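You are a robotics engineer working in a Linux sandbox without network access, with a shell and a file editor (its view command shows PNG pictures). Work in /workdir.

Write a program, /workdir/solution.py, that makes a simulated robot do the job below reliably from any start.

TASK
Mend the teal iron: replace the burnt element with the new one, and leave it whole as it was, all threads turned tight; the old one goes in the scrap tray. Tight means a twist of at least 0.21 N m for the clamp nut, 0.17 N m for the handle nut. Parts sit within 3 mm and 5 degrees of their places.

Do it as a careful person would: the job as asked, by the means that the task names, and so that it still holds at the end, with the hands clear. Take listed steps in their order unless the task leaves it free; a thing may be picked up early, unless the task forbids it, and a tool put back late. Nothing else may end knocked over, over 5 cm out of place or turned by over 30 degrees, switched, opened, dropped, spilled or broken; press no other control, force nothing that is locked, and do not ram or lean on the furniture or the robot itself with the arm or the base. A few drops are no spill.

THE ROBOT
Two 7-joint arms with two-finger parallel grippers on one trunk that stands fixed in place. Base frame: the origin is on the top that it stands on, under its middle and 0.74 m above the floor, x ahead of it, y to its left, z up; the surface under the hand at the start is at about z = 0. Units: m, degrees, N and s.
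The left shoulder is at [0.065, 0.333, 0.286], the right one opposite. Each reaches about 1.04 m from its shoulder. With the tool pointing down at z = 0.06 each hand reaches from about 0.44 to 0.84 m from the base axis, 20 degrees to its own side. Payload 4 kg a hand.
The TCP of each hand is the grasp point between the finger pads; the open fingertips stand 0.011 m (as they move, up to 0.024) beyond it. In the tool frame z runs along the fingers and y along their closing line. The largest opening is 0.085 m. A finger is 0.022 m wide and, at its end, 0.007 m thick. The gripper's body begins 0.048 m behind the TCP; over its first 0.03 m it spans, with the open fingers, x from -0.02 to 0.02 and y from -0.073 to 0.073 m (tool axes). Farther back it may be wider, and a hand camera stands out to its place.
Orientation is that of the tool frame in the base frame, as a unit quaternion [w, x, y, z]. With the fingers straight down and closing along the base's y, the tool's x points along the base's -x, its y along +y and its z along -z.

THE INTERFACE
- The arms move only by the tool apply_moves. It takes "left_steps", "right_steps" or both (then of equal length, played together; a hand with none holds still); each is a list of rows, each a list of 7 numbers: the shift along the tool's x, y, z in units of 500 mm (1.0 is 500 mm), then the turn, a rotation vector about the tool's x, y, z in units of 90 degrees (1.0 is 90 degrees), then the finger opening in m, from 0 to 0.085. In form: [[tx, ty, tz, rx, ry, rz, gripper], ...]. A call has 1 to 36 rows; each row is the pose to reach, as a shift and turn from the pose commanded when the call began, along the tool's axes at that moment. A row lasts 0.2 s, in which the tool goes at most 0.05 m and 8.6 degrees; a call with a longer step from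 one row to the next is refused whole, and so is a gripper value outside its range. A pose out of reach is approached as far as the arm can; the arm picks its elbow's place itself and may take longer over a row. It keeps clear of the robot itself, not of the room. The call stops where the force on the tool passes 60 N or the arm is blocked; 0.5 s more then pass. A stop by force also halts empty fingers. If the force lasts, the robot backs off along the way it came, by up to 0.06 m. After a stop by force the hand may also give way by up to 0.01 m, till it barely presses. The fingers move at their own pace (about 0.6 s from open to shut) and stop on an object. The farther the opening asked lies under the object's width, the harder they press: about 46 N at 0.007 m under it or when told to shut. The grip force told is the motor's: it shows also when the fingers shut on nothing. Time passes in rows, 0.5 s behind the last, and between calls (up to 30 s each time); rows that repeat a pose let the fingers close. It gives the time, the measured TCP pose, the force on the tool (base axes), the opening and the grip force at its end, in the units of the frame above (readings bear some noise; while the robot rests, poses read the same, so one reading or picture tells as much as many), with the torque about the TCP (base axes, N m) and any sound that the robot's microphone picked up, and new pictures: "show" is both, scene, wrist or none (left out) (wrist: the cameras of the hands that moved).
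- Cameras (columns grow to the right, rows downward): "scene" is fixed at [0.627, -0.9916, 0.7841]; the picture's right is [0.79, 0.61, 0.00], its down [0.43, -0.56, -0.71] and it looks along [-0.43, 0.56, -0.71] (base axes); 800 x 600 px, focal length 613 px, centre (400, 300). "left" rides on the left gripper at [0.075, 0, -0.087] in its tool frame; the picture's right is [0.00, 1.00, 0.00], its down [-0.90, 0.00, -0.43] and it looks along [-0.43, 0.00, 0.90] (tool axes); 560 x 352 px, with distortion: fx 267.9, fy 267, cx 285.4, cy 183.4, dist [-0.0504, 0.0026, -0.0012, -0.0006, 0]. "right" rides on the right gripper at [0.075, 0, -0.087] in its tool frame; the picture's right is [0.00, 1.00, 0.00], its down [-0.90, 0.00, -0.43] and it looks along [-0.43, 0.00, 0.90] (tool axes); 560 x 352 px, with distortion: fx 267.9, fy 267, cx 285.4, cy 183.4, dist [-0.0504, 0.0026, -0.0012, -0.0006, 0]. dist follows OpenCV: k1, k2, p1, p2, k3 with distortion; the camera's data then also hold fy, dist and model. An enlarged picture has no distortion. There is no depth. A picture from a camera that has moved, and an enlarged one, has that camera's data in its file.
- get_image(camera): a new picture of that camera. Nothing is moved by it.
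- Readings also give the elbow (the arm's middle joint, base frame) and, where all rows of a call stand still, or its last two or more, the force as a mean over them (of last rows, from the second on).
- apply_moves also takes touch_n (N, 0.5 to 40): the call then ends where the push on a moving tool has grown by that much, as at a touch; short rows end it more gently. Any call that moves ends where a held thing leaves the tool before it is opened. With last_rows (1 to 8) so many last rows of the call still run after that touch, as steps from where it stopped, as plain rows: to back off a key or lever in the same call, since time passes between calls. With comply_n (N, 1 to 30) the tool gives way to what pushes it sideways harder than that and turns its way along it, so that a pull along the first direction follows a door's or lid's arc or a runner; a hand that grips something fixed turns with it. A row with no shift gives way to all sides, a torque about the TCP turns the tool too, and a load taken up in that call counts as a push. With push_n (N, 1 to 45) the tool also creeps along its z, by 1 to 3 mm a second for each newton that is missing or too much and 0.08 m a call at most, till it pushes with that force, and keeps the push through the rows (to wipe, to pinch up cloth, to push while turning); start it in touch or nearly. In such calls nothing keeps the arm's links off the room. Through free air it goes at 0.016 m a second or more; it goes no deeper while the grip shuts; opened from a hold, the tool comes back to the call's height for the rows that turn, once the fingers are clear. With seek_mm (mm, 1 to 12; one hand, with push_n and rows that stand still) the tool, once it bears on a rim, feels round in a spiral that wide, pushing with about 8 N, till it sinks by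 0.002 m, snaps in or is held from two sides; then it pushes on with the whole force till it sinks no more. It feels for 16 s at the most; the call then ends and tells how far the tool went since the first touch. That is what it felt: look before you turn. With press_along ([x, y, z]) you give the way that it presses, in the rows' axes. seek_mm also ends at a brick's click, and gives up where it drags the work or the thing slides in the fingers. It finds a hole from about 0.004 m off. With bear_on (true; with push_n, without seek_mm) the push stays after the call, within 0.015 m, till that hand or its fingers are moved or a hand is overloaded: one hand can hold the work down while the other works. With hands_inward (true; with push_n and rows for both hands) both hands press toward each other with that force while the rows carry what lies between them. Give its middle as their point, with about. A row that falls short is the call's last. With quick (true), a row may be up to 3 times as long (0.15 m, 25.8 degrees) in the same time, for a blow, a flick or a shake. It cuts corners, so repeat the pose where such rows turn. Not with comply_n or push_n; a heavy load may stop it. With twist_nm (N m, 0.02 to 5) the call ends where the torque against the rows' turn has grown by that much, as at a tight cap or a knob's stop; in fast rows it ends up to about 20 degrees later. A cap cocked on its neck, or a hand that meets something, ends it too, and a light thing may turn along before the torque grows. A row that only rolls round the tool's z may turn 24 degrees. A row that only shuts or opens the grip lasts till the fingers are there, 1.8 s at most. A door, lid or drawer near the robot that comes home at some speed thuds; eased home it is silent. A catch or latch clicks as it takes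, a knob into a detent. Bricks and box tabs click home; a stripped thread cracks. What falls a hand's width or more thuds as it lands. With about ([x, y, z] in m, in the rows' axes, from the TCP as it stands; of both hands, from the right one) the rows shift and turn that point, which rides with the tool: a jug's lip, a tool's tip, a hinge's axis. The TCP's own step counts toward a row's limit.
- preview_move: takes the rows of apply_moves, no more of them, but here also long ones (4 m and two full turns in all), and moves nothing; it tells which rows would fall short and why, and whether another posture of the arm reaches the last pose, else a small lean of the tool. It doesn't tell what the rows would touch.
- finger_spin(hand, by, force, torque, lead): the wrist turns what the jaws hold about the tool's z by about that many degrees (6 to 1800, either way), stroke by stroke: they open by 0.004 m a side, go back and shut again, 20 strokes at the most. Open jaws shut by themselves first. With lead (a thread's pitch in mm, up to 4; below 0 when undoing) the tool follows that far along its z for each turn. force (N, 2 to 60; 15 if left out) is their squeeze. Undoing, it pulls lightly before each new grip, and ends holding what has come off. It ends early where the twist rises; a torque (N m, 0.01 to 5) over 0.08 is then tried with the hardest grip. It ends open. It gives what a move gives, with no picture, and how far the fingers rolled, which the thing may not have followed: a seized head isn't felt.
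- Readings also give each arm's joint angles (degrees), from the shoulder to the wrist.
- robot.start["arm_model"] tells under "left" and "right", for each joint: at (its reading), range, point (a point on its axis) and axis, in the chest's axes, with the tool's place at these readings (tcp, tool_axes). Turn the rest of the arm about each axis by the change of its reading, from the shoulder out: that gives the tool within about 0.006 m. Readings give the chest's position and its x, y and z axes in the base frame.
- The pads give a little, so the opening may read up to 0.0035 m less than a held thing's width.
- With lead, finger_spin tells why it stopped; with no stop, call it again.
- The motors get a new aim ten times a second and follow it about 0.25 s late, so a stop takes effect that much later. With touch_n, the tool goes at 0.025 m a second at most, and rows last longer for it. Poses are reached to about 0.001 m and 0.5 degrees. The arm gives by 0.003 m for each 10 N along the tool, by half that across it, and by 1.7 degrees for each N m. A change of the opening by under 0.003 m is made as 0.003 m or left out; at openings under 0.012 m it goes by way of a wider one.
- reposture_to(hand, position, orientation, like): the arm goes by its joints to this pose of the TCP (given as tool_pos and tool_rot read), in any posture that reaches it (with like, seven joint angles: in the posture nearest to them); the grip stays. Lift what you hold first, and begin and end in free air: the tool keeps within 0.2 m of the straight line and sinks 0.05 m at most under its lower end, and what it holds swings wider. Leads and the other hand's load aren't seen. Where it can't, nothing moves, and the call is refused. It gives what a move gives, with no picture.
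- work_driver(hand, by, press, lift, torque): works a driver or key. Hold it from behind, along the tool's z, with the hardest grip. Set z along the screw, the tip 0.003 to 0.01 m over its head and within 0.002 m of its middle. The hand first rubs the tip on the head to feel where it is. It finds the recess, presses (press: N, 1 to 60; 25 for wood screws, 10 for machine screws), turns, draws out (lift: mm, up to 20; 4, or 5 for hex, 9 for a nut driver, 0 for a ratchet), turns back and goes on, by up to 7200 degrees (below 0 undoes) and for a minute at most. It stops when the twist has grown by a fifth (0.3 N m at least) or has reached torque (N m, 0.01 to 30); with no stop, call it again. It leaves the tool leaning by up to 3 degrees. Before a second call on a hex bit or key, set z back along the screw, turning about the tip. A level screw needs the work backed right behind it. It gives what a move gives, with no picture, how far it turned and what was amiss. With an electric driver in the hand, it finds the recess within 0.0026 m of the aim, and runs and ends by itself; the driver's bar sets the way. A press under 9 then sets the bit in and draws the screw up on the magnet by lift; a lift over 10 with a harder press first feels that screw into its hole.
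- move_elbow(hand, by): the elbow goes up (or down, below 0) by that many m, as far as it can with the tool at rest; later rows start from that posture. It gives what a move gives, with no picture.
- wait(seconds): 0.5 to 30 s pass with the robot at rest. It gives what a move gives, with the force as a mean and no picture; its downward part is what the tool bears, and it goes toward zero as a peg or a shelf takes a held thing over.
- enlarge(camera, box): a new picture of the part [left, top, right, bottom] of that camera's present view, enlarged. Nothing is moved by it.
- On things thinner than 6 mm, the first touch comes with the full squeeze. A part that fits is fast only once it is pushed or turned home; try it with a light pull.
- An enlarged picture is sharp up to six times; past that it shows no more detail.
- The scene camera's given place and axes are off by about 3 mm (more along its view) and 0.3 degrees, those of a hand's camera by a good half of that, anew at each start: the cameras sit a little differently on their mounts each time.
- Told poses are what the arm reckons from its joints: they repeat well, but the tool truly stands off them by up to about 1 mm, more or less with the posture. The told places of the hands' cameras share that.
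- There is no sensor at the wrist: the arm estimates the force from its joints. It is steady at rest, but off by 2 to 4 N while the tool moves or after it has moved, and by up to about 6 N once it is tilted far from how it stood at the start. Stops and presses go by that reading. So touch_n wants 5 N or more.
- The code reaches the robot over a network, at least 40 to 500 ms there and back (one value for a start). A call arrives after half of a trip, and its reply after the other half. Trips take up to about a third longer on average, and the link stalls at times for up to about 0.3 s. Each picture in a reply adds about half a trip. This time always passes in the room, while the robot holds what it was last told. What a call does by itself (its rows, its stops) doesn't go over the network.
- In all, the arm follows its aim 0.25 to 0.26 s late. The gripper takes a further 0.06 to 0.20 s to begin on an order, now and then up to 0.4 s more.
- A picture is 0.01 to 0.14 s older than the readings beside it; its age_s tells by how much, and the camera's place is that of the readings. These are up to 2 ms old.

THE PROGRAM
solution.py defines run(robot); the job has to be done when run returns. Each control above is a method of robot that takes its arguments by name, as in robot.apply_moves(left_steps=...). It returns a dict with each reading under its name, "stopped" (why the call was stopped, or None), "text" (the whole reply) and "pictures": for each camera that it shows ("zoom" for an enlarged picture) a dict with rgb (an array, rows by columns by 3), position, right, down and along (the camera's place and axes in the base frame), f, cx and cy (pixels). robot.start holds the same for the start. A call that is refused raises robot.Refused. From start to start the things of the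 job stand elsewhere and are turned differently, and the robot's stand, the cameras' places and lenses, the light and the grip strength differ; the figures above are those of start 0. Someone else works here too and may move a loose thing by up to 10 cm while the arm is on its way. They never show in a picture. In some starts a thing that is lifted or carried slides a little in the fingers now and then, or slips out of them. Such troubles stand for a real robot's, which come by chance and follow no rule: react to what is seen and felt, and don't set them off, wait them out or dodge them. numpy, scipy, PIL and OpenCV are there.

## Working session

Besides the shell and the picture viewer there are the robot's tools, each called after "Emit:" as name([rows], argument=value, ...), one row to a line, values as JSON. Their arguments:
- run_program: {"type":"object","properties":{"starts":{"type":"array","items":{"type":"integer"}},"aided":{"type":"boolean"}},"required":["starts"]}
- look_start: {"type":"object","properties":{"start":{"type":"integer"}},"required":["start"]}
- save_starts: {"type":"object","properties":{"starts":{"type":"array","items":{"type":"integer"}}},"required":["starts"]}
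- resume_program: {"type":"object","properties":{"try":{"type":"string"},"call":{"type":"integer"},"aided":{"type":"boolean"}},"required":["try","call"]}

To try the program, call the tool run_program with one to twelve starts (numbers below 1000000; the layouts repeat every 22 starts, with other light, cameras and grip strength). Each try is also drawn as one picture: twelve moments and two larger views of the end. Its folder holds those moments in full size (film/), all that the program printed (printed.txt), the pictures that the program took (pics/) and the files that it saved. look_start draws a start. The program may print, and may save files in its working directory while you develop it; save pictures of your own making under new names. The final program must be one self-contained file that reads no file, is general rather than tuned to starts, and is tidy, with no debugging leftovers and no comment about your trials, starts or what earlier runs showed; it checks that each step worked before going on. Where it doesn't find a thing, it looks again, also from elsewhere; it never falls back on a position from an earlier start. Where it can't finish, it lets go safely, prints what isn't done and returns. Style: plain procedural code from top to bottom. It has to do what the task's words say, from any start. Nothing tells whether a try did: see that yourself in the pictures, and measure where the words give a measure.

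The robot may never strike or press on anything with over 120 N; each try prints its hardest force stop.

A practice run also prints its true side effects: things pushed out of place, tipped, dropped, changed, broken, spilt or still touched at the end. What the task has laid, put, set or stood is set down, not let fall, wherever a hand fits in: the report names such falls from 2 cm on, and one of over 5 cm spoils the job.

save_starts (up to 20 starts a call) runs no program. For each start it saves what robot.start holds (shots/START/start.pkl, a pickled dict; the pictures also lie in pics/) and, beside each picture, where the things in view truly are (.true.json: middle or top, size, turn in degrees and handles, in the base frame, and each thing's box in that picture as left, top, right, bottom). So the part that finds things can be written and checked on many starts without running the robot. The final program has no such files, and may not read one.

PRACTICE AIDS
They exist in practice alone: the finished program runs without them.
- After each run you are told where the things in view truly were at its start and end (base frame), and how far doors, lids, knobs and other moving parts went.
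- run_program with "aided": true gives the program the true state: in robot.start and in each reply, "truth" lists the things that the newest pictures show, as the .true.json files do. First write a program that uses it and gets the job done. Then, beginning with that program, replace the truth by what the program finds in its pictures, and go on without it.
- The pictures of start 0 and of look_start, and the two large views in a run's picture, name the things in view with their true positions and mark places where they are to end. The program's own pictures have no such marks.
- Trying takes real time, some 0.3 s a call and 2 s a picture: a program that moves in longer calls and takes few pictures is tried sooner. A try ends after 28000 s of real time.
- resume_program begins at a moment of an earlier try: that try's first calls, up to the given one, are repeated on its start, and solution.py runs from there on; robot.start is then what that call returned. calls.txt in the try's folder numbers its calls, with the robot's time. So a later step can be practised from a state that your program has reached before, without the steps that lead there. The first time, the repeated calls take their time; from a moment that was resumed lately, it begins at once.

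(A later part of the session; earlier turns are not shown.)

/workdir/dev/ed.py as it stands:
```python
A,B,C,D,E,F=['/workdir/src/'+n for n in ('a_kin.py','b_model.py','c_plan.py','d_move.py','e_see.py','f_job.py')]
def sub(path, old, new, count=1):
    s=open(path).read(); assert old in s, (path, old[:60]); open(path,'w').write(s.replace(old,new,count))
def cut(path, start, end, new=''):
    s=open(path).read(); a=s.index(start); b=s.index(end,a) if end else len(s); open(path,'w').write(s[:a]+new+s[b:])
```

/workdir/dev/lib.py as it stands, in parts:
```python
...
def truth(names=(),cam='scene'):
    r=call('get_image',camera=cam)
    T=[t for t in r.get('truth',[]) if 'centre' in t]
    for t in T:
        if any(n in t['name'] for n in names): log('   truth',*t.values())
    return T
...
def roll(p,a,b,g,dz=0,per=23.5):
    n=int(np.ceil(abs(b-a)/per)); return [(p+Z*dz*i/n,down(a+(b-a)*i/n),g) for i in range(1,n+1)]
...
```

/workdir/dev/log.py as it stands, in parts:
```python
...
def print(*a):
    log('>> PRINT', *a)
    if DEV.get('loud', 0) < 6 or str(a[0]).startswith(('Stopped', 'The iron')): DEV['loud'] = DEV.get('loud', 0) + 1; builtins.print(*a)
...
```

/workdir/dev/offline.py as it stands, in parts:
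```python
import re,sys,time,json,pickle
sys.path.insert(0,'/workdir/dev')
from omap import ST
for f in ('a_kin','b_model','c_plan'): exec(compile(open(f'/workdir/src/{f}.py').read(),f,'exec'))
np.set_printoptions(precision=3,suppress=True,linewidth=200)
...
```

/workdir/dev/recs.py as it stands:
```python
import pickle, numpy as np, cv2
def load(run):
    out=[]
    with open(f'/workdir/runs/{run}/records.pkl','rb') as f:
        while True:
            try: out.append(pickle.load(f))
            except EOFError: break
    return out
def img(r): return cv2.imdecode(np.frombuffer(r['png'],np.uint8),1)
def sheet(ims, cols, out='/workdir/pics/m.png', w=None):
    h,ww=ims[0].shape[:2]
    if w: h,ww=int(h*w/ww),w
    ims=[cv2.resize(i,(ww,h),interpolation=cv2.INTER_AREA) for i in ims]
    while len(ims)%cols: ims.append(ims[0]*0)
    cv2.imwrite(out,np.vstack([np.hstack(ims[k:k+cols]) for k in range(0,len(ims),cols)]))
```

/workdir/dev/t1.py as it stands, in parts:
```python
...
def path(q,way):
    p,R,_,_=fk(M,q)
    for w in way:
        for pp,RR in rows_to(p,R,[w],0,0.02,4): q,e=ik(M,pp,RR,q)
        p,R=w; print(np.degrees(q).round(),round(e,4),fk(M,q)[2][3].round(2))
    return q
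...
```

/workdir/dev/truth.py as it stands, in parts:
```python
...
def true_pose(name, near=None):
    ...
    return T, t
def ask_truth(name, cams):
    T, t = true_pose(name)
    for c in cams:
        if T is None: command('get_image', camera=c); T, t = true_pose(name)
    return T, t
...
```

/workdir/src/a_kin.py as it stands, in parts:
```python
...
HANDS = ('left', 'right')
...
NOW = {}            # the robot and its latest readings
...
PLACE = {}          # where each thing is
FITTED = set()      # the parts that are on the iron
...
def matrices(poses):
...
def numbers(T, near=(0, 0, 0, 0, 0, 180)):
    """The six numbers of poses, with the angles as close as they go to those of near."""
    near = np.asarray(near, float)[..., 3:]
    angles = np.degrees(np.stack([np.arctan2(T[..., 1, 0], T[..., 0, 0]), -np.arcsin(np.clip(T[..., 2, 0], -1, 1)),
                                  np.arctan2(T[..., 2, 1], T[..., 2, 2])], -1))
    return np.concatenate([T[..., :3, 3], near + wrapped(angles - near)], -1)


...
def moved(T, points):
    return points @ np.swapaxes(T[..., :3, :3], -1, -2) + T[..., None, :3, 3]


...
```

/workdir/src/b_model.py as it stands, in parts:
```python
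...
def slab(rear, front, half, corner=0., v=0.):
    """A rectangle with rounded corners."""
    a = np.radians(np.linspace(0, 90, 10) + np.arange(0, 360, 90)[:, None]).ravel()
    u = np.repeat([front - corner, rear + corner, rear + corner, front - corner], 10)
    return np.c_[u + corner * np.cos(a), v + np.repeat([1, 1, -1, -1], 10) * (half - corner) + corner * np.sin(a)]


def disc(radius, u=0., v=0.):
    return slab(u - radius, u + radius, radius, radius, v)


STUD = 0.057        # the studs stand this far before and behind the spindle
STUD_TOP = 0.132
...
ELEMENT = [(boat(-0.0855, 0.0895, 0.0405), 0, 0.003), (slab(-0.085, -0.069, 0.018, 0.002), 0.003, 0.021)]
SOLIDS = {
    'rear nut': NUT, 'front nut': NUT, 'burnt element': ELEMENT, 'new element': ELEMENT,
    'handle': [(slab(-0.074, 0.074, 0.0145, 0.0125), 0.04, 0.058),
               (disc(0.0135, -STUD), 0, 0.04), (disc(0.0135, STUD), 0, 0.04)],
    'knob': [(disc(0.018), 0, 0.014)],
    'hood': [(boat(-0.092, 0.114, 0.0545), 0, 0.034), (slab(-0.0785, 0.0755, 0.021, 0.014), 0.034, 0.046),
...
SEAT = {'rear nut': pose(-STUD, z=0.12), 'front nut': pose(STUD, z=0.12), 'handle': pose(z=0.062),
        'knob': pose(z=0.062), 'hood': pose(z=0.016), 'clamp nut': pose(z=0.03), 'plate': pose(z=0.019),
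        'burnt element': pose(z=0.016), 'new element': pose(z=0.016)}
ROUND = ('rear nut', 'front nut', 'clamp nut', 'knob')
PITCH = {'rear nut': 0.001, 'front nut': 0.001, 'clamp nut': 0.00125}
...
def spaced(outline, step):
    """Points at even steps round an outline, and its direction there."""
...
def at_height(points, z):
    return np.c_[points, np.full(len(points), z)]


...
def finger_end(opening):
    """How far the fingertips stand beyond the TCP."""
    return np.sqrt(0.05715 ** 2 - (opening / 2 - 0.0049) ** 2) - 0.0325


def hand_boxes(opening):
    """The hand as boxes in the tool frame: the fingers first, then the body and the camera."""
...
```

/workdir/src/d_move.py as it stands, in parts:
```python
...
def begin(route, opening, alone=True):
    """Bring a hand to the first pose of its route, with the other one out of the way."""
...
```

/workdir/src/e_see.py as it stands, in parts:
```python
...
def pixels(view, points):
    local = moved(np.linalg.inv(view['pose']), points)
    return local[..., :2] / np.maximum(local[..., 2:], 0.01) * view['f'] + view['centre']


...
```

View /workdir/pics/m.png

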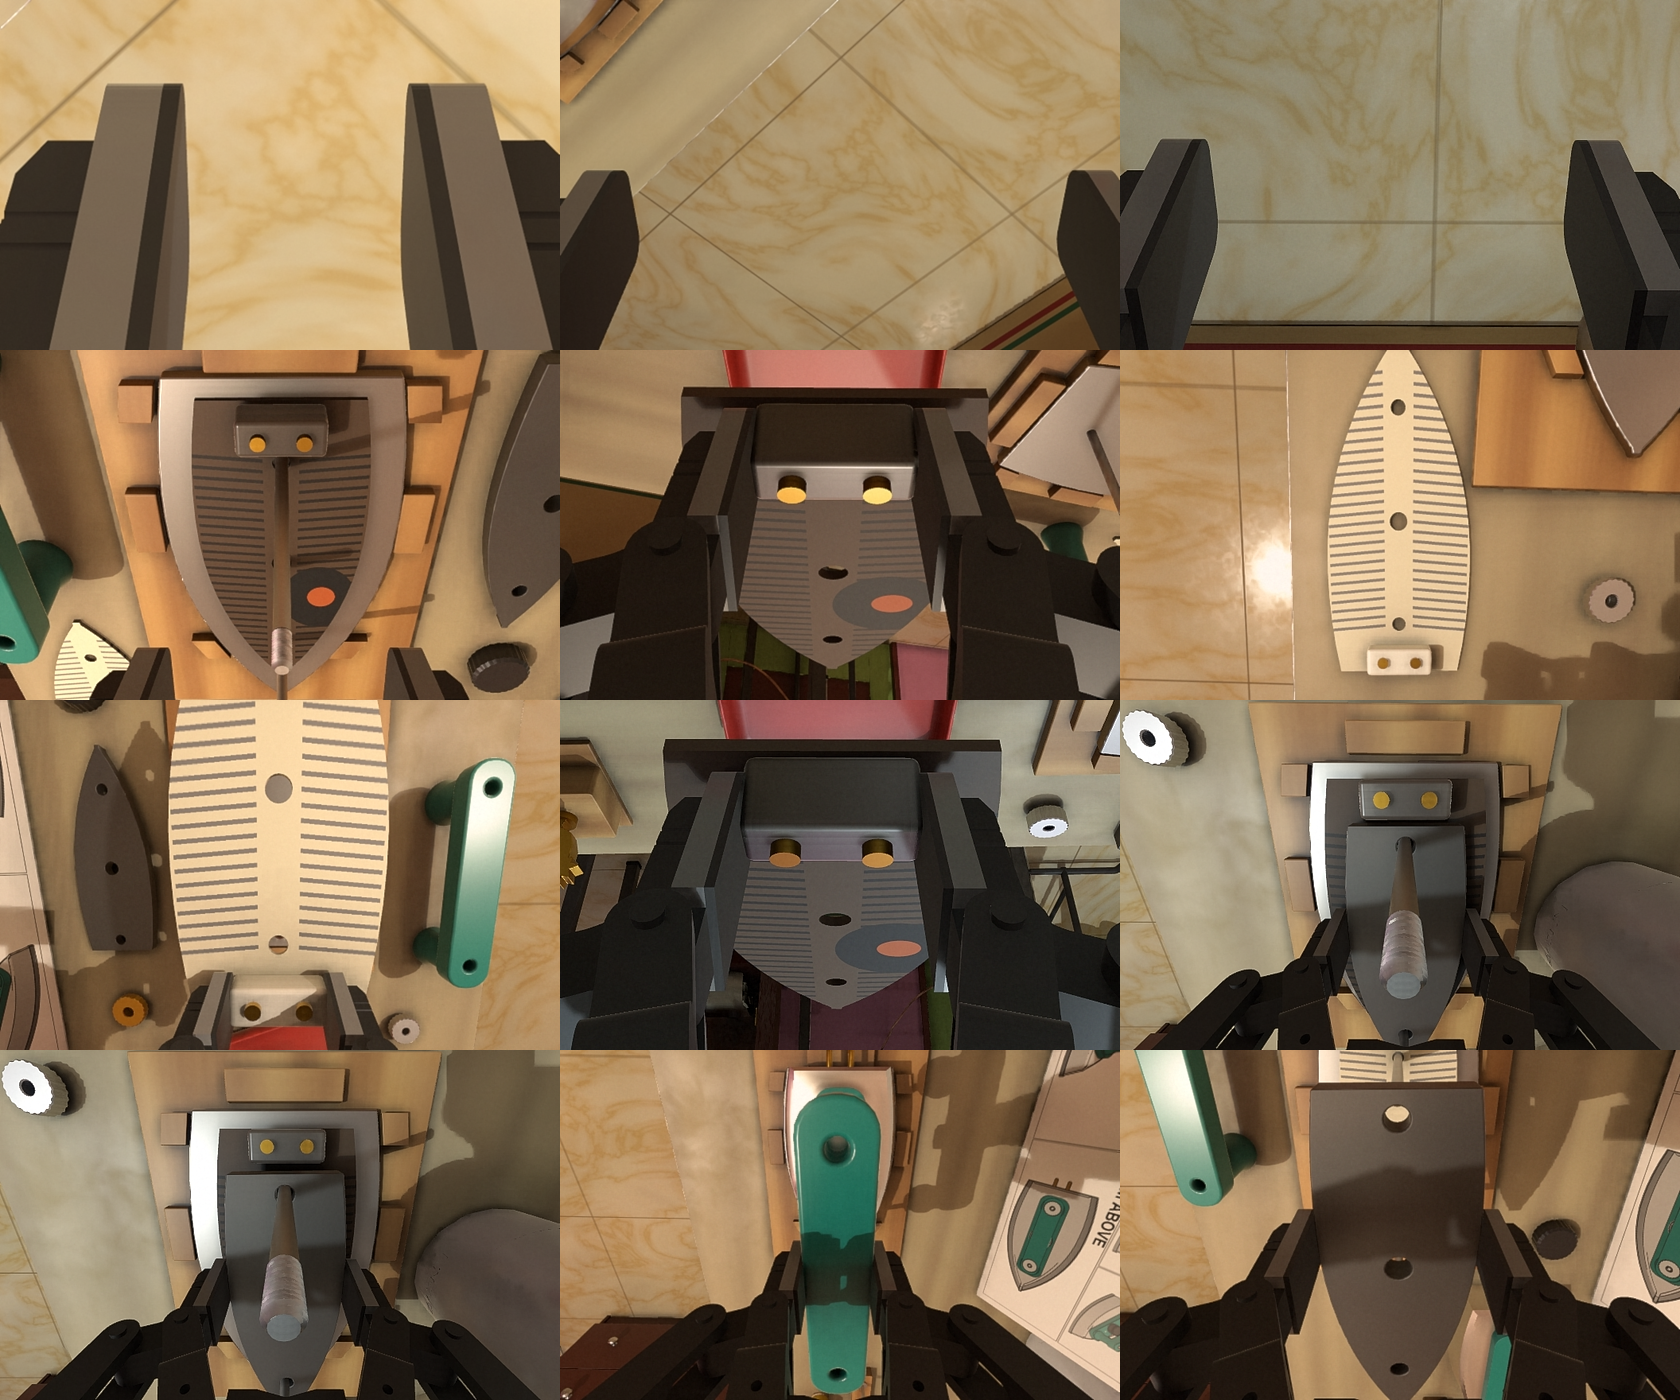

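```bash
cd /workdir && cat /tmp/o1.txt | cut -c1-230; python - <<'E'
import sys; sys.path.insert(0,'dev')
from ed import *
s=open(E).read()
s+='''

def rim(outline, z, step=0.0025):
    """An edge round an outline, as rows of a point and the edge's direction there."""
    points, directions = spaced(outline, step)
    return np.c_[at_height(points, z), at_height(directions, 0)]


def hole(radius, u, z, v=0.):
    return rim(disc(radius, u, v), z, 0.0012)


def line(a, b, step=0.0025):
    way = np.subtract(b, a)
    points = np.linspace(a, b, int(np.linalg.norm(way) / step) + 3)[1:-1]
    return np.c_[points, np.tile(way / np.linalg.norm(way), (len(points), 1))]


def walls(outline):
    """The outward normals of an outline's sides, and the corners at which they begin."""
    sides = np.roll(outline, -1, 0) - outline
    real = np.linalg.norm(sides, axis=1) > 1e-6
    return sides[real, ::-1] * [1, -1] / np.linalg.norm(sides[real], axis=1)[:, None], outline[real]


def shaded(eye, points, prisms, margin):
    """Which points lie behind any of the prisms, grown by the margin, as seen from the eye."""
    behind = np.zeros(len(points), bool)
    for outline, bottom, top in prisms:
        normals, starts = walls(outline)
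        levels = np.r_[(normals * starts).sum(1), -bottom, top] + margin
        normals = np.r_[at_height(normals, 0), [[0, 0, -1], [0, 0, 1]]]
        a, b = normals @ eye - levels, points @ normals.T - levels
        crossing = a / (a - b + 1e-12)
        enters = np.where(a > 0, np.where(b < 0, crossing, 2), 0).max(1)
        behind |= enters < np.where((a <= 0) & (b > 0), crossing, 1).min(1)
    return behind


def edges(name, eye):
    """The edges of a thing that an eye sees, all in the thing's own frame."""
    prisms, marks = LOOKS[name]
    found = list(marks)
    for outline, bottom, top in prisms:
        normals, starts = walls(outline)
        facing = ((eye[:2] - starts) * normals).sum(1) > 0
        found += [line([*corner, bottom], [*corner, top]) for corner in starts[facing != np.roll(facing, 1)]]
    found = np.concatenate(found)
    return found[~shaded(eye, found[:, :3], prisms, -0.0002)]


def edges_in(view, name, T):
    """The edges of a thing at T that are in the picture and behind nothing else."""
    eye = view['pose'][None, :3, 3]
    found = edges(name, moved(np.linalg.inv(T), eye)[0])
    points = moved(T, found[:, :3])
    at = pixels(view, points)
    shown = ((at > 3) & (at < view['size'] - 4)).all(1)
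    for other, frame, prisms, margin in view['screens']:
        if other != name:
            back = np.linalg.inv(frame)
            shown[shown] = ~shaded(moved(back, eye)[0], moved(back, points[shown]), prisms, margin)
    return found[shown]


def slopes(view, blur):
    """For each pixel, how strong an edge passes there and its doubled angle's cosine and sine times that."""
    blur = 2 ** (round(2 * np.log2(np.clip(blur, 0.7, 8))) / 2)
    if blur not in view:
        image = cv2.GaussianBlur(np.sqrt(view['rgb'].astype(np.float32) / 255 + 0.02), (0, 0), blur)
        x, y = (cv2.Sobel(image, -1, *way) * (blur * 0.31) for way in ((1, 0), (0, 1)))
        view[blur] = np.stack([x * x + y * y, x * x - y * y, 2 * x * y], -1).mean(2)
    return view[blur]


def drawn(view, found, T):
    """Where edges show in a picture for each pose T, and their normals there."""
    at = pixels(view, moved(T, found[:, :3]))
    along = pixels(view, moved(T, found[:, :3] + 0.001 * found[:, 3:])) - at
    return at, along[..., ::-1] * [1, -1] / (np.linalg.norm(along, axis=-1, keepdims=True) + 1e-9)


def across(field, at, normal):
    """The strength of the picture's edges at those pixels, and how much of it lies across the normals."""
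    at = at.astype(np.float32).reshape(-1, *at.shape[-2:])
    total, cosine, sine = np.moveaxis(cv2.remap(field, at, None, cv2.INTER_LINEAR), -1, 0)
    return total, cosine * (normal[..., 0] ** 2 - normal[..., 1] ** 2) + sine * 2 * normal[..., 0] * normal[..., 1]


def pixel_size(view, T):
    return np.linalg.norm(T[:3, 3] - view['pose'][:3, 3]) / view['f']


def support(view, found, T, blur):
    """For each pose T, the sum of how well the picture bears out each edge point: 1 at best, 0 by chance."""
    field = slopes(view, blur / pixel_size(view, T[len(T) // 2]))
    sums = []
    for some in np.array_split(T, len(T) // 2000 + 1):
        total, agreeing = across(field, *drawn(view, found, some))
        sums.append((agreeing / (total + FAINT ** 2)).sum(1))
    return np.concatenate(sums)


def refine(views, name, T, spread, reach, frame=None):
    """Draw a thing's pose onto the edges that lie within reach; spread tells how freely, along the frame's axes."""
    frame = T if frame is None else frame
    back, change = np.linalg.inv(frame) @ T, np.zeros(6)
    for reach in np.geomspace(reach, 0.0005, 7):
        poses = frame @ matrices((change + 0.01 * np.eye(7, 6, -1)) * spread) @ back
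        rows, wants = [np.eye(6)], [-change]
        for view in views:
            found = edges_in(view, name, poses[0])
            if len(found):
                size = pixel_size(view, poses[0])
                at, normal = drawn(view, found, poses)
                width = max(reach / size, 1.5)
                offsets = np.linspace(-1.5 * width, 1.5 * width, 41)
                total, agreeing = across(slopes(view, max(width / 4, 0.00015 / size)), at[0] + offsets[:, None, None] * normal[0], normal[0])
                strength = np.sqrt(np.maximum(agreeing, 0))
                peak = (strength >= np.roll(strength, 1, 0)) & (strength >= np.roll(strength, -1, 0))
                merit = (peak * strength / (strength + FAINT) * np.exp(-(offsets[:, None] / width) ** 2))[1:-1]
                weight = merit.max(0) * size / max(0.0005, size)
                rows.append(weight[:, None] * ((at[1:] - at[0]) * normal[0]).sum(2).T / 0.01)
                wants.append(weight * offsets[1:-1][merit.argmax(0)])
        change += np.linalg.lstsq(np.concatenate(rows), np.concatenate(wants), rcond=None)[0]
    return frame @ matrices(change * spread) @ back


def merit(views, name, T):
    """How well the pictures bear out a thing at T, and how many of its edge points they show."""
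    found = [edges_in(view, name, T) for view in views]
    count = sum(map(len, found))
    return sum(support(view, some, T[None], 0.0003)[0] for view, some in zip(views, found) if len(some)) / (count + 10), count


def rims(prisms):
    return [rim(outline, z) for outline, bottom, top in prisms for z in (bottom, top)]


def looks(prisms, *marks):
    return prisms, rims(prisms) + list(marks)


FAINT = 0.025       # the contrast at which an edge counts half
NUT_LOOKS = looks([(disc(0.0122), 0, 0.014)], hole(0.0037, 0, 0.014))
ELEMENT_LOOKS = looks(ELEMENT, hole(0.00365, -STUD, 0.003), hole(0.00365, STUD, 0.003), hole(0.005, 0, 0.003),
                      hole(0.003, -0.077, 0.023, 0.01), hole(0.003, -0.077, 0.023, -0.01))
LOOKS = {
    'rear nut': NUT_LOOKS, 'front nut': NUT_LOOKS, 'burnt element': ELEMENT_LOOKS, 'new element': ELEMENT_LOOKS,
    'handle': looks(SOLIDS['handle'], hole(0.004, -STUD, 0.058), hole(0.004, STUD, 0.058)),
    'knob': looks([(disc(0.0177), 0, 0.014)]),
    'hood': looks(SOLIDS['hood'][:2], hole(0.00475, -STUD, 0.046), hole(0.00475, STUD, 0.046), hole(0.0055, 0, 0.046)),
    'clamp nut': looks([(disc(0.0137), 0, 0.013)], hole(0.005, 0, 0.013)),
    'plate': looks(SOLIDS['plate'], hole(0.0045, -STUD, 0.011), hole(0.0045, STUD, 0.011), hole(0.005, 0, 0.011)),
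    'sole': (SOLIDS['sole'], [rim(SOLIDS['sole'][0][0], 0.016), hole(0.002, -STUD, STUD_TOP), hole(0.002, STUD, STUD_TOP)]),
    'jig': looks(SOLIDS['jig'][:1]),
    'tray': looks(SOLIDS['tray']),
}
'''
open(E,'w').write(s)
E
cat > dev/see.py <<'E'
import sys,time,glob,pickle,json
sys.path.insert(0,'/workdir/dev')
from recs import *
for f in ('a_kin','b_model','c_plan','d_move','e_see'): exec(compile(open(f'/workdir/src/{f}.py').read(),f,'exec'))
src=open('/workdir/dev/truth.py').read(); exec(src[:src.index('def ask_truth')])
np.set_printoptions(precision=2,suppress=True,linewidth=200)
RUNS=sorted(p.split('/')[-2] for p in glob.glob('/workdir/runs/03[2-9]*/records.pkl'))
def hand_prisms(w):
    return [(slab(a[0],b[0],(b[1]-a[1])/2,v=(a[1]+b[1])/2)[::10],a[2],b[2]) for a,b in hand_boxes(w)[:7]]
def view_of(r,fix=None):
    PLACE.clear(); PLACE.update(r['place']); FITTED.clear(); FITTED.update(r['fitted']); NOW['truth']=r['truth']
    v=dict(r['view'],rgb=img(r)[...,::-1].copy())
    c=v['camera']
    if fix is not None and c in fix: v['pose']=r['tools'][c]@fix[c]@np.linalg.inv(r['tools'][c])@v['pose']
    v['screens']=[(n,T,LOOKS[n][0],0.0008) for n,T in PLACE.items() if n in SEAT or n=='sole']+[(h,r['tools'][h],hand_prisms(r['widths'][h]),0.0005) for h in HANDS]
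    return v
def overlay(v,name,T,k=1,col=(0,0,255),im=None):
    if im is None: im=cv2.resize(v['rgb'][...,::-1],None,fx=k,fy=k,interpolation=cv2.INTER_CUBIC)
    f=edges_in(v,name,T)
    if len(f):
        for p in pixels(v,moved(T,f[:,:3])): cv2.circle(im,tuple(np.round(((p+.5)*k-.5)*8).astype(int).tolist()),6,col,-1,cv2.LINE_AA,3)
    return im
E
cat > /tmp/z.py <<'E'
from see import *
R=load('033_start43')
def pick(R,kind,name,k=0): return [r for r in R if r['kind']==kind and r['name']==name][k]
ims=[]
for n,k in (('rear nut',2),('clamp nut',2),('knob',1),('handle',1),('hood',1),('plate',1),('new element',0),('burnt element',0),('tray',0)):
    r=pick(R,'sight',n,k); v=view_of(r); T0=true_pose(n)[0]; t=time.time()
    T=refine([v],n,T0,np.array([3,3,0,0 if n in ROUND else 2000,0,0])/1000,0.003); print(n,numbers(np.linalg.inv(T0)@T)[:4]*[1000,1000,1000,1],merit([v],n,T),time.time()-t)
    ims.append(overlay(v,n,T))
sheet(ims,3)
E
PYTHONPATH=dev python /tmp/z.py
```

```text
0 20s STAGE new ele:r l42 t42 z0.15b(-0.01,0.15,0) spots 9s <hold l (0.04,-0.02,140) l55 o0> burnt e:r l-18 t-81 z0.15(-0.21,-0.02,-81) new ele:r l12 t0 z0.15
1 20s spots 6s <hold l (0.05,0.00,0) l-45 o0.024> burnt e:r l-18 t114 z0.15(-0.25,0.01,114) new ele:r l12 t-27 z0.15Traceback (most recent call last):
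  File "/tmp/z.py", line 1, in <module>
    from see import *
  File "/workdir/dev/see.py", line 3, in <module>
    from recs import *
  File "/workdir/dev/recs.py", line 1, in <module>
    import pickle, numpy as np, cv2
ModuleNotFoundError: No module named 'cv2'
```

View /workdir/pics/m.png

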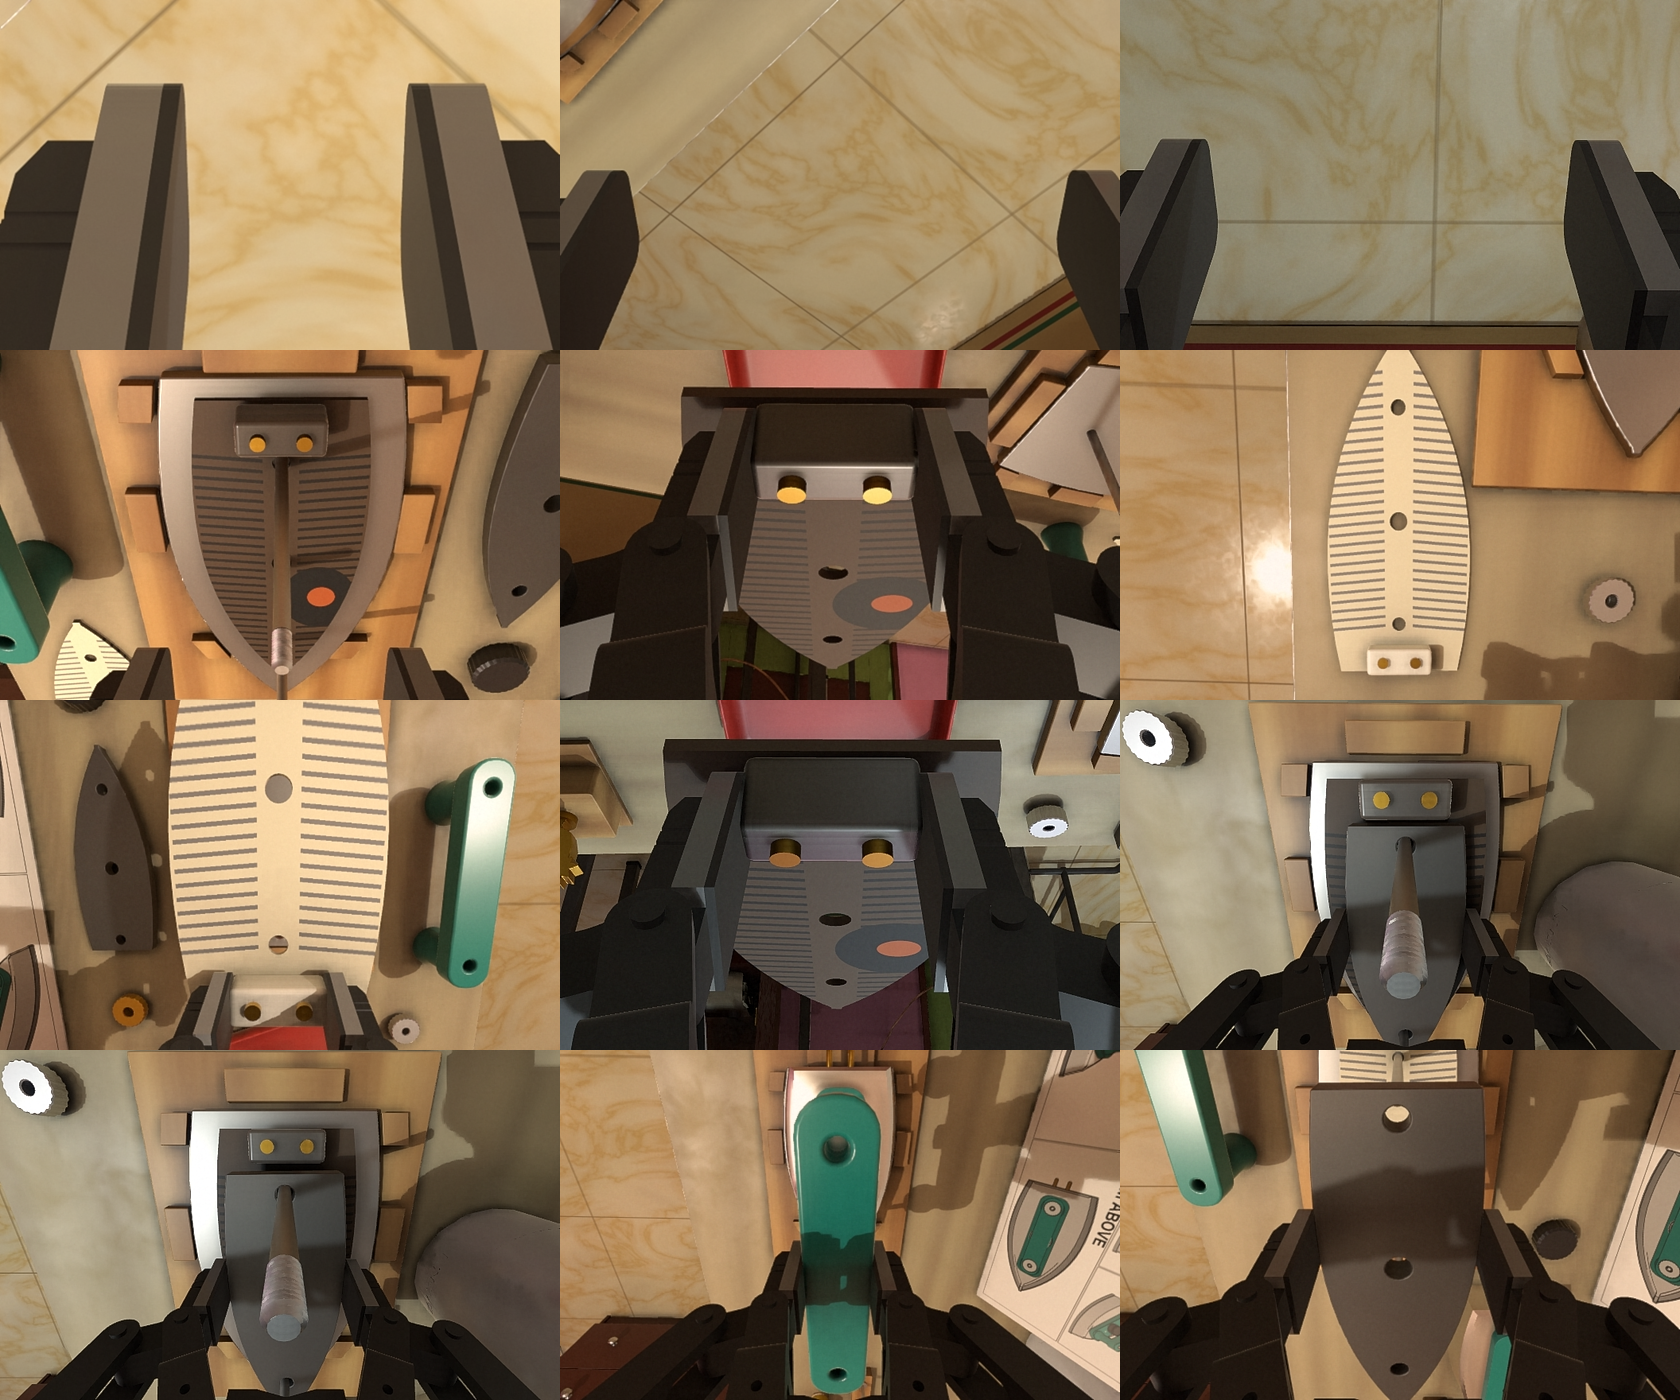

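```bash
cd /workdir && cp /tmp/z.py dev/z.py && python dev/z.py; cat /tmp/o1.txt | cut -c1-230
```

```text
rear nut [-0.81  0.19  0.    0.  ] (np.float64(0.6270390316295267), 76) 0.3256714344024658
clamp nut [ 0.15 -1.22  0.    0.  ] (np.float64(0.7096888796648556), 89) 0.2736804485321045
knob [-1.68 -0.03  0.    0.  ] (np.float64(0.6644844754811209), 76) 0.2962157726287842
handle [-0.17 -0.57  0.    0.34] (np.float64(0.8334829962928239), 195) 0.13842058181762695
hood [-0.48  0.14  0.   -0.04] (np.float64(0.45409095619658757), 445) 0.20395183563232422
plate [-1.59 -0.71  0.    0.19] (np.float64(0.731807759699425), 249) 0.21817278861999512
new element [1.59 0.6  0.   0.08] (np.float64(0.6983911931712194), 408) 0.2965695858001709
burnt element [-0.49 -0.65  0.    0.38] (np.float64(0.7110987939483837), 279) 0.24066758155822754
tray [-0.14 -0.3   0.    0.47] (np.float64(0.6476586046200099), 255) 0.17899847030639648
0 20s STAGE new ele:r l42 t42 z0.15b(-0.01,0.15,0) spots 9s <hold l (0.04,-0.02,140) l55 o0> burnt e:r l-18 t-81 z0.15(-0.21,-0.02,-81) new ele:r l12 t0 z0.15
1 20s spots 6s <hold l (0.05,0.00,0) l-45 o0.024> burnt e:r l-18 t114 z0.15(-0.25,0.01,114) new ele:r l12 t-27 z0.15
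```

View /workdir/pics/m.png

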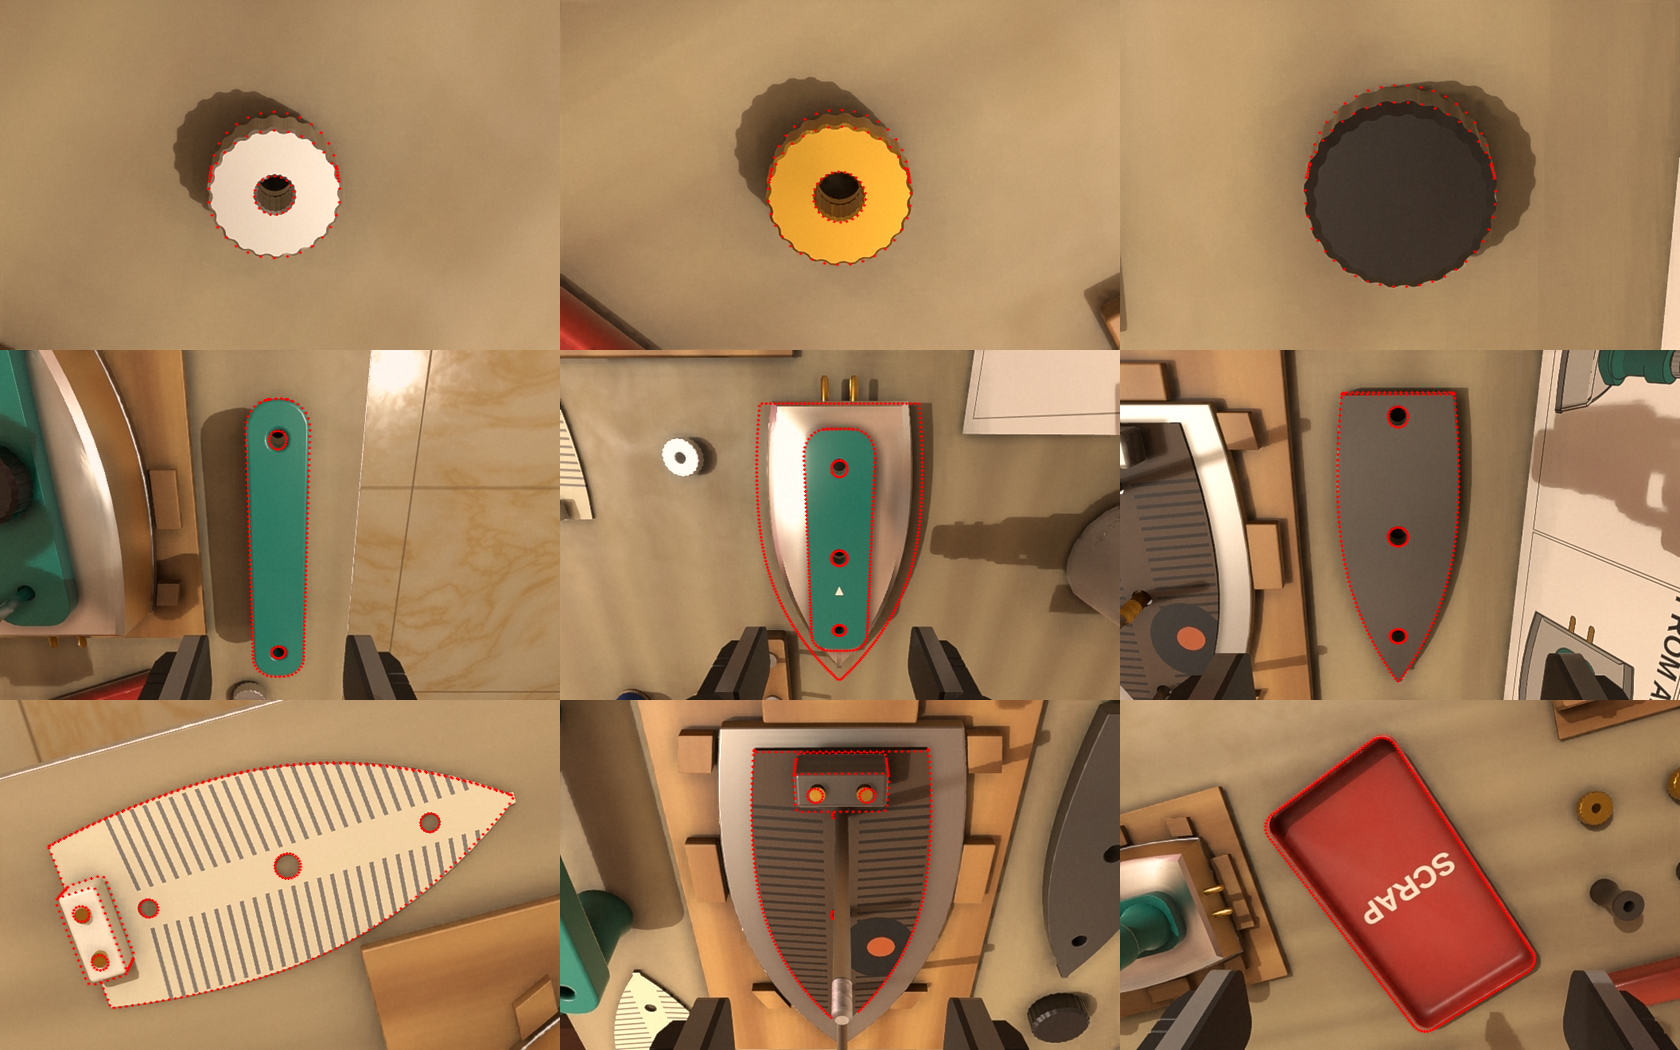

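```bash
cd /workdir && cat > dev/z.py <<'E'
from see import *
R=load('033_start43'); Q=load('033_start23')
ims=[]
for r in (R[0],R[2],Q[3],Q[5]):
    v=view_of(r); h=r['name']; w=0.02 if r['widths'][h]<0.04 else 0.085; e=finger_end(w); T=r['tools'][h]
    im=cv2.resize(v['rgb'][...,::-1],None,fx=1.4,fy=1.4); im=(255*(im/255)**0.6).astype(np.uint8)
    for s in (1,-1):
        P=np.concatenate([line([0.011,s*w/2,e-0.035],[0.011,s*w/2,e]),line([0.011,s*(w/2+.0075),e-0.035],[0.011,s*(w/2+.0075),e]),line([-0.011,s*w/2,e-0.035],[-0.011,s*w/2,e]),line([-0.011,s*w/2,e],[0.011,s*w/2,e]),line([0.011,s*w/2,e],[0.011,s*(w/2+.0075),e],0.001)])
        for p in pixels(v,moved(T,P[:,:3])): cv2.circle(im,tuple(np.round(p*1.4).astype(int).tolist()),2,(0,0,255),-1)
    ims.append(im)
sheet(ims,2)
E
python dev/z.py;  cat /tmp/o1.txt | cut -c1-230 | tail -n +3; pgrep -f offline
```

```text
2 68s spots 51s <hold r (-0.05,0.00,-180) l-45 o0.024> knob:l l24 t0 z0.15(0.18,0.06,0) burnt e:r l-24 t-61 z0.15(-0.23,-0.02,-61) new ele:r l20 t-70 z0.15
6741
```

View /workdir/pics/m.png

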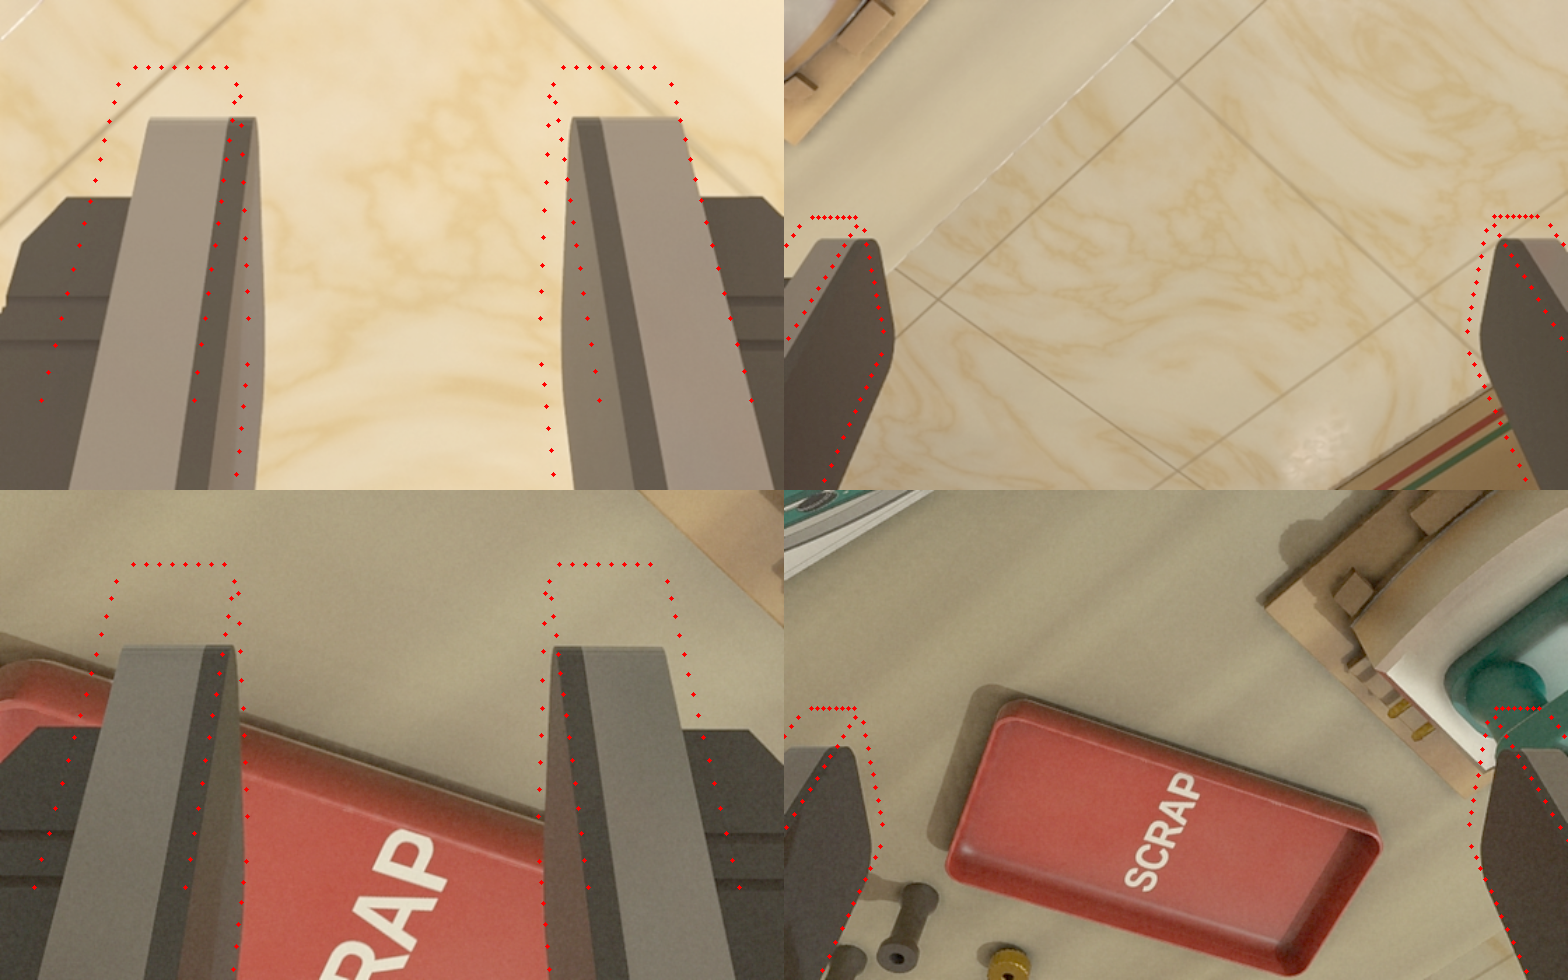

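```bash
cd /workdir && cat > dev/mounts.py <<'E'
from see import *
LOOKS['hood']=(SOLIDS['hood'][:2],LOOKS['hood'][1][2:])
out={}
for run in RUNS:
    R=load(run); rows={h:[] for h in HANDS}
    last=None
    for i,r in enumerate(R):
        n=r['name']
        if r['kind']!='sight' or n in('sole','tray') or n==last and n in PITCH: continue
        last=n
        v=view_of(r); T0,t=true_pose(n)
        if T0 is None or t.get('tilt',0)>0: continue
        if n not in FITTED and T0[2,3]>0.002: continue
        T=T0
        for k in range(2): T=refine([v],n,T,np.array([3,3,0,0 if n in ROUND else 2000,0,0])/1000,0.003)
        m,c=merit([v],n,T)
        if m>0.45: rows[v['camera']].append((i,n,T0,T,r['tools'][v['camera']],v['pose'],m))
    for h in HANDS:
        if len(rows[h])<4: continue
        A=[];b=[]
        for i,n,T0,T,tl,cam,m in rows[h]:
            p=moved(T,np.array([[0,0,SOLIDS[n][0][2]]]))[0]; d=p-cam[:3,3]; P=np.c_[np.eye(2),-d[:2]/d[2]]
            q=np.linalg.inv(tl)@np.r_[p,1]-np.linalg.inv(tl)@cam[:,3]
            A.append(P@tl[:3,:3]@np.c_[np.eye(3),np.cross(np.eye(3),q[:3]).T]); b.append((T0-T)[:2,3])
        A=np.concatenate(A);b=np.concatenate(b); s=np.array([.0017]*3+[.003]*3)
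        x=np.linalg.lstsq(np.r_[A*s/0.0005,np.eye(6)],np.r_[b/0.0005,np.zeros(6)],rcond=None)[0]*s
        e=(b-A@x).reshape(-1,2)*1000
        c=(np.linalg.inv(tl)@cam)[:3,3]; F=np.eye(4); F[:3,:3]=Rotation.from_rotvec(x[3:]).as_matrix(); F[:3,3]=c-F[:3,:3]@c+x[:3]
        out[run,h]=F,rows[h]
        print(run[4:],h[0],len(rows[h]),'t',x[:3]*1000,'r',np.degrees(x[3:]),'before %.2f'%(b.std()*1000),'rms',np.sqrt((e**2).mean(0)),'mean',e.mean(0))
pickle.dump(out,open('/tmp/mounts.pkl','wb'))
E
OMP_NUM_THREADS=1 python dev/mounts.py;  cat /tmp/o1.txt | cut -c1-230 | tail -n +4
```

```text
start12 l 5 t [-1.11  1.47 -1.16] r [0.05 0.32 0.04] before 1.13 rms [0.4 0.6] mean [ 0.25 -0.1 ]
start3 r 22 t [-0.18  1.98 -1.31] r [-0.07  0.19  0.01] before 1.73 rms [0.98 0.51] mean [ 0.85 -0.16]
start23 r 23 t [1.32 0.28 0.61] r [-0.18 -0.08 -0.05] before 1.14 rms [0.6  1.04] mean [-0.21 -0.62]
start24 l 25 t [-0.87  0.64  0.95] r [ 0.24  0.09 -0.13] before 0.84 rms [0.74 0.94] mean [0.36 0.1 ]
start24 r 4 t [1.61 0.7  1.41] r [-0.03 -0.2  -0.07] before 1.29 rms [0.74 1.01] mean [-0.58 -0.29]
start25 r 23 t [ 0.91  2.65 -1.72] r [ 0.1   0.15 -0.03] before 1.84 rms [0.83 0.87] mean [0.73 0.5 ]
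start28 r 22 t [-2.27 -0.18 -0.07] r [0.07 0.35 0.07] before 1.35 rms [1.37 1.03] mean [ 1.12 -0.85]
start30 l 26 t [-0.56 -0.24  0.99] r [-0.05  0.05  0.06] before 0.59 rms [0.53 0.63] mean [ 0.3  -0.04]
start31 l 18 t [ 0.82 -1.73 -0.17] r [-0.07 -0.14 -0.03] before 1.27 rms [0.61 0.81] mean [-0.44  0.17]
start31 r 4 t [ 0.67 -0.28  1.25] r [ 0.   -0.05  0.03] before 0.63 rms [0.26 0.53] mean [-0.14 -0.12]
start32 r 27 t [1.29 0.27 2.14] r [-0.07 -0.15 -0.02] before 0.90 rms [0.45 0.91] mean [-0.27 -0.57]
start34 l 14 t [-2.87 -1.68  3.83] r [0.3  0.17 0.01] before 2.27 rms [0.58 0.63] mean [ 0.3 -0.4]
start34 r 4 t [ 0.27 -0.22 -1.45] r [-0.04  0.17 -0.01] before 0.84 rms [0.52 0.51] mean [0.2  0.49]
start35 r 13 t [-0.18 -1.51  2.21] r [-0.01 -0.09  0.14] before 1.38 rms [0.52 0.61] mean [-0.3   0.24]
start40 l 14 t [-1.5  -0.4   1.25] r [ 0.01  0.04 -0.04] before 0.85 rms [0.29 0.6 ] mean [-0.07 -0.11]
start40 r 4 t [ 0.15  0.35 -0.05] r [-0.08  0.04 -0.04] before 0.91 rms [0.53 0.81] mean [ 0.44 -0.17]
start43 r 26 t [-0.51  0.43  1.44] r [ 0.12 -0.19 -0.05] before 0.86 rms [0.69 0.6 ] mean [-0.55  0.01]
3 20s spots 6s <hold l (0.05,0.00,0) l-45 o0.024> burnt e:r l12 t-80 z0.15(-0.24,-0.03,-80) new ele:r l-18 t-148 z0.15
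4 22s spots 7s <hold l (0.05,0.00,0) l-45 o0.024> burnt e:r l-18 t-99 z0.15(-0.26,-0.04,-99) new ele:r l12 t202 z0.15
5 22s spots 7s <hold l (0.05,0.00,0) l-45 o0.024> burnt e:r l-15 t110 z0.15(-0.25,-0.03,110) new ele:r l-18 t-108 z0.15
```

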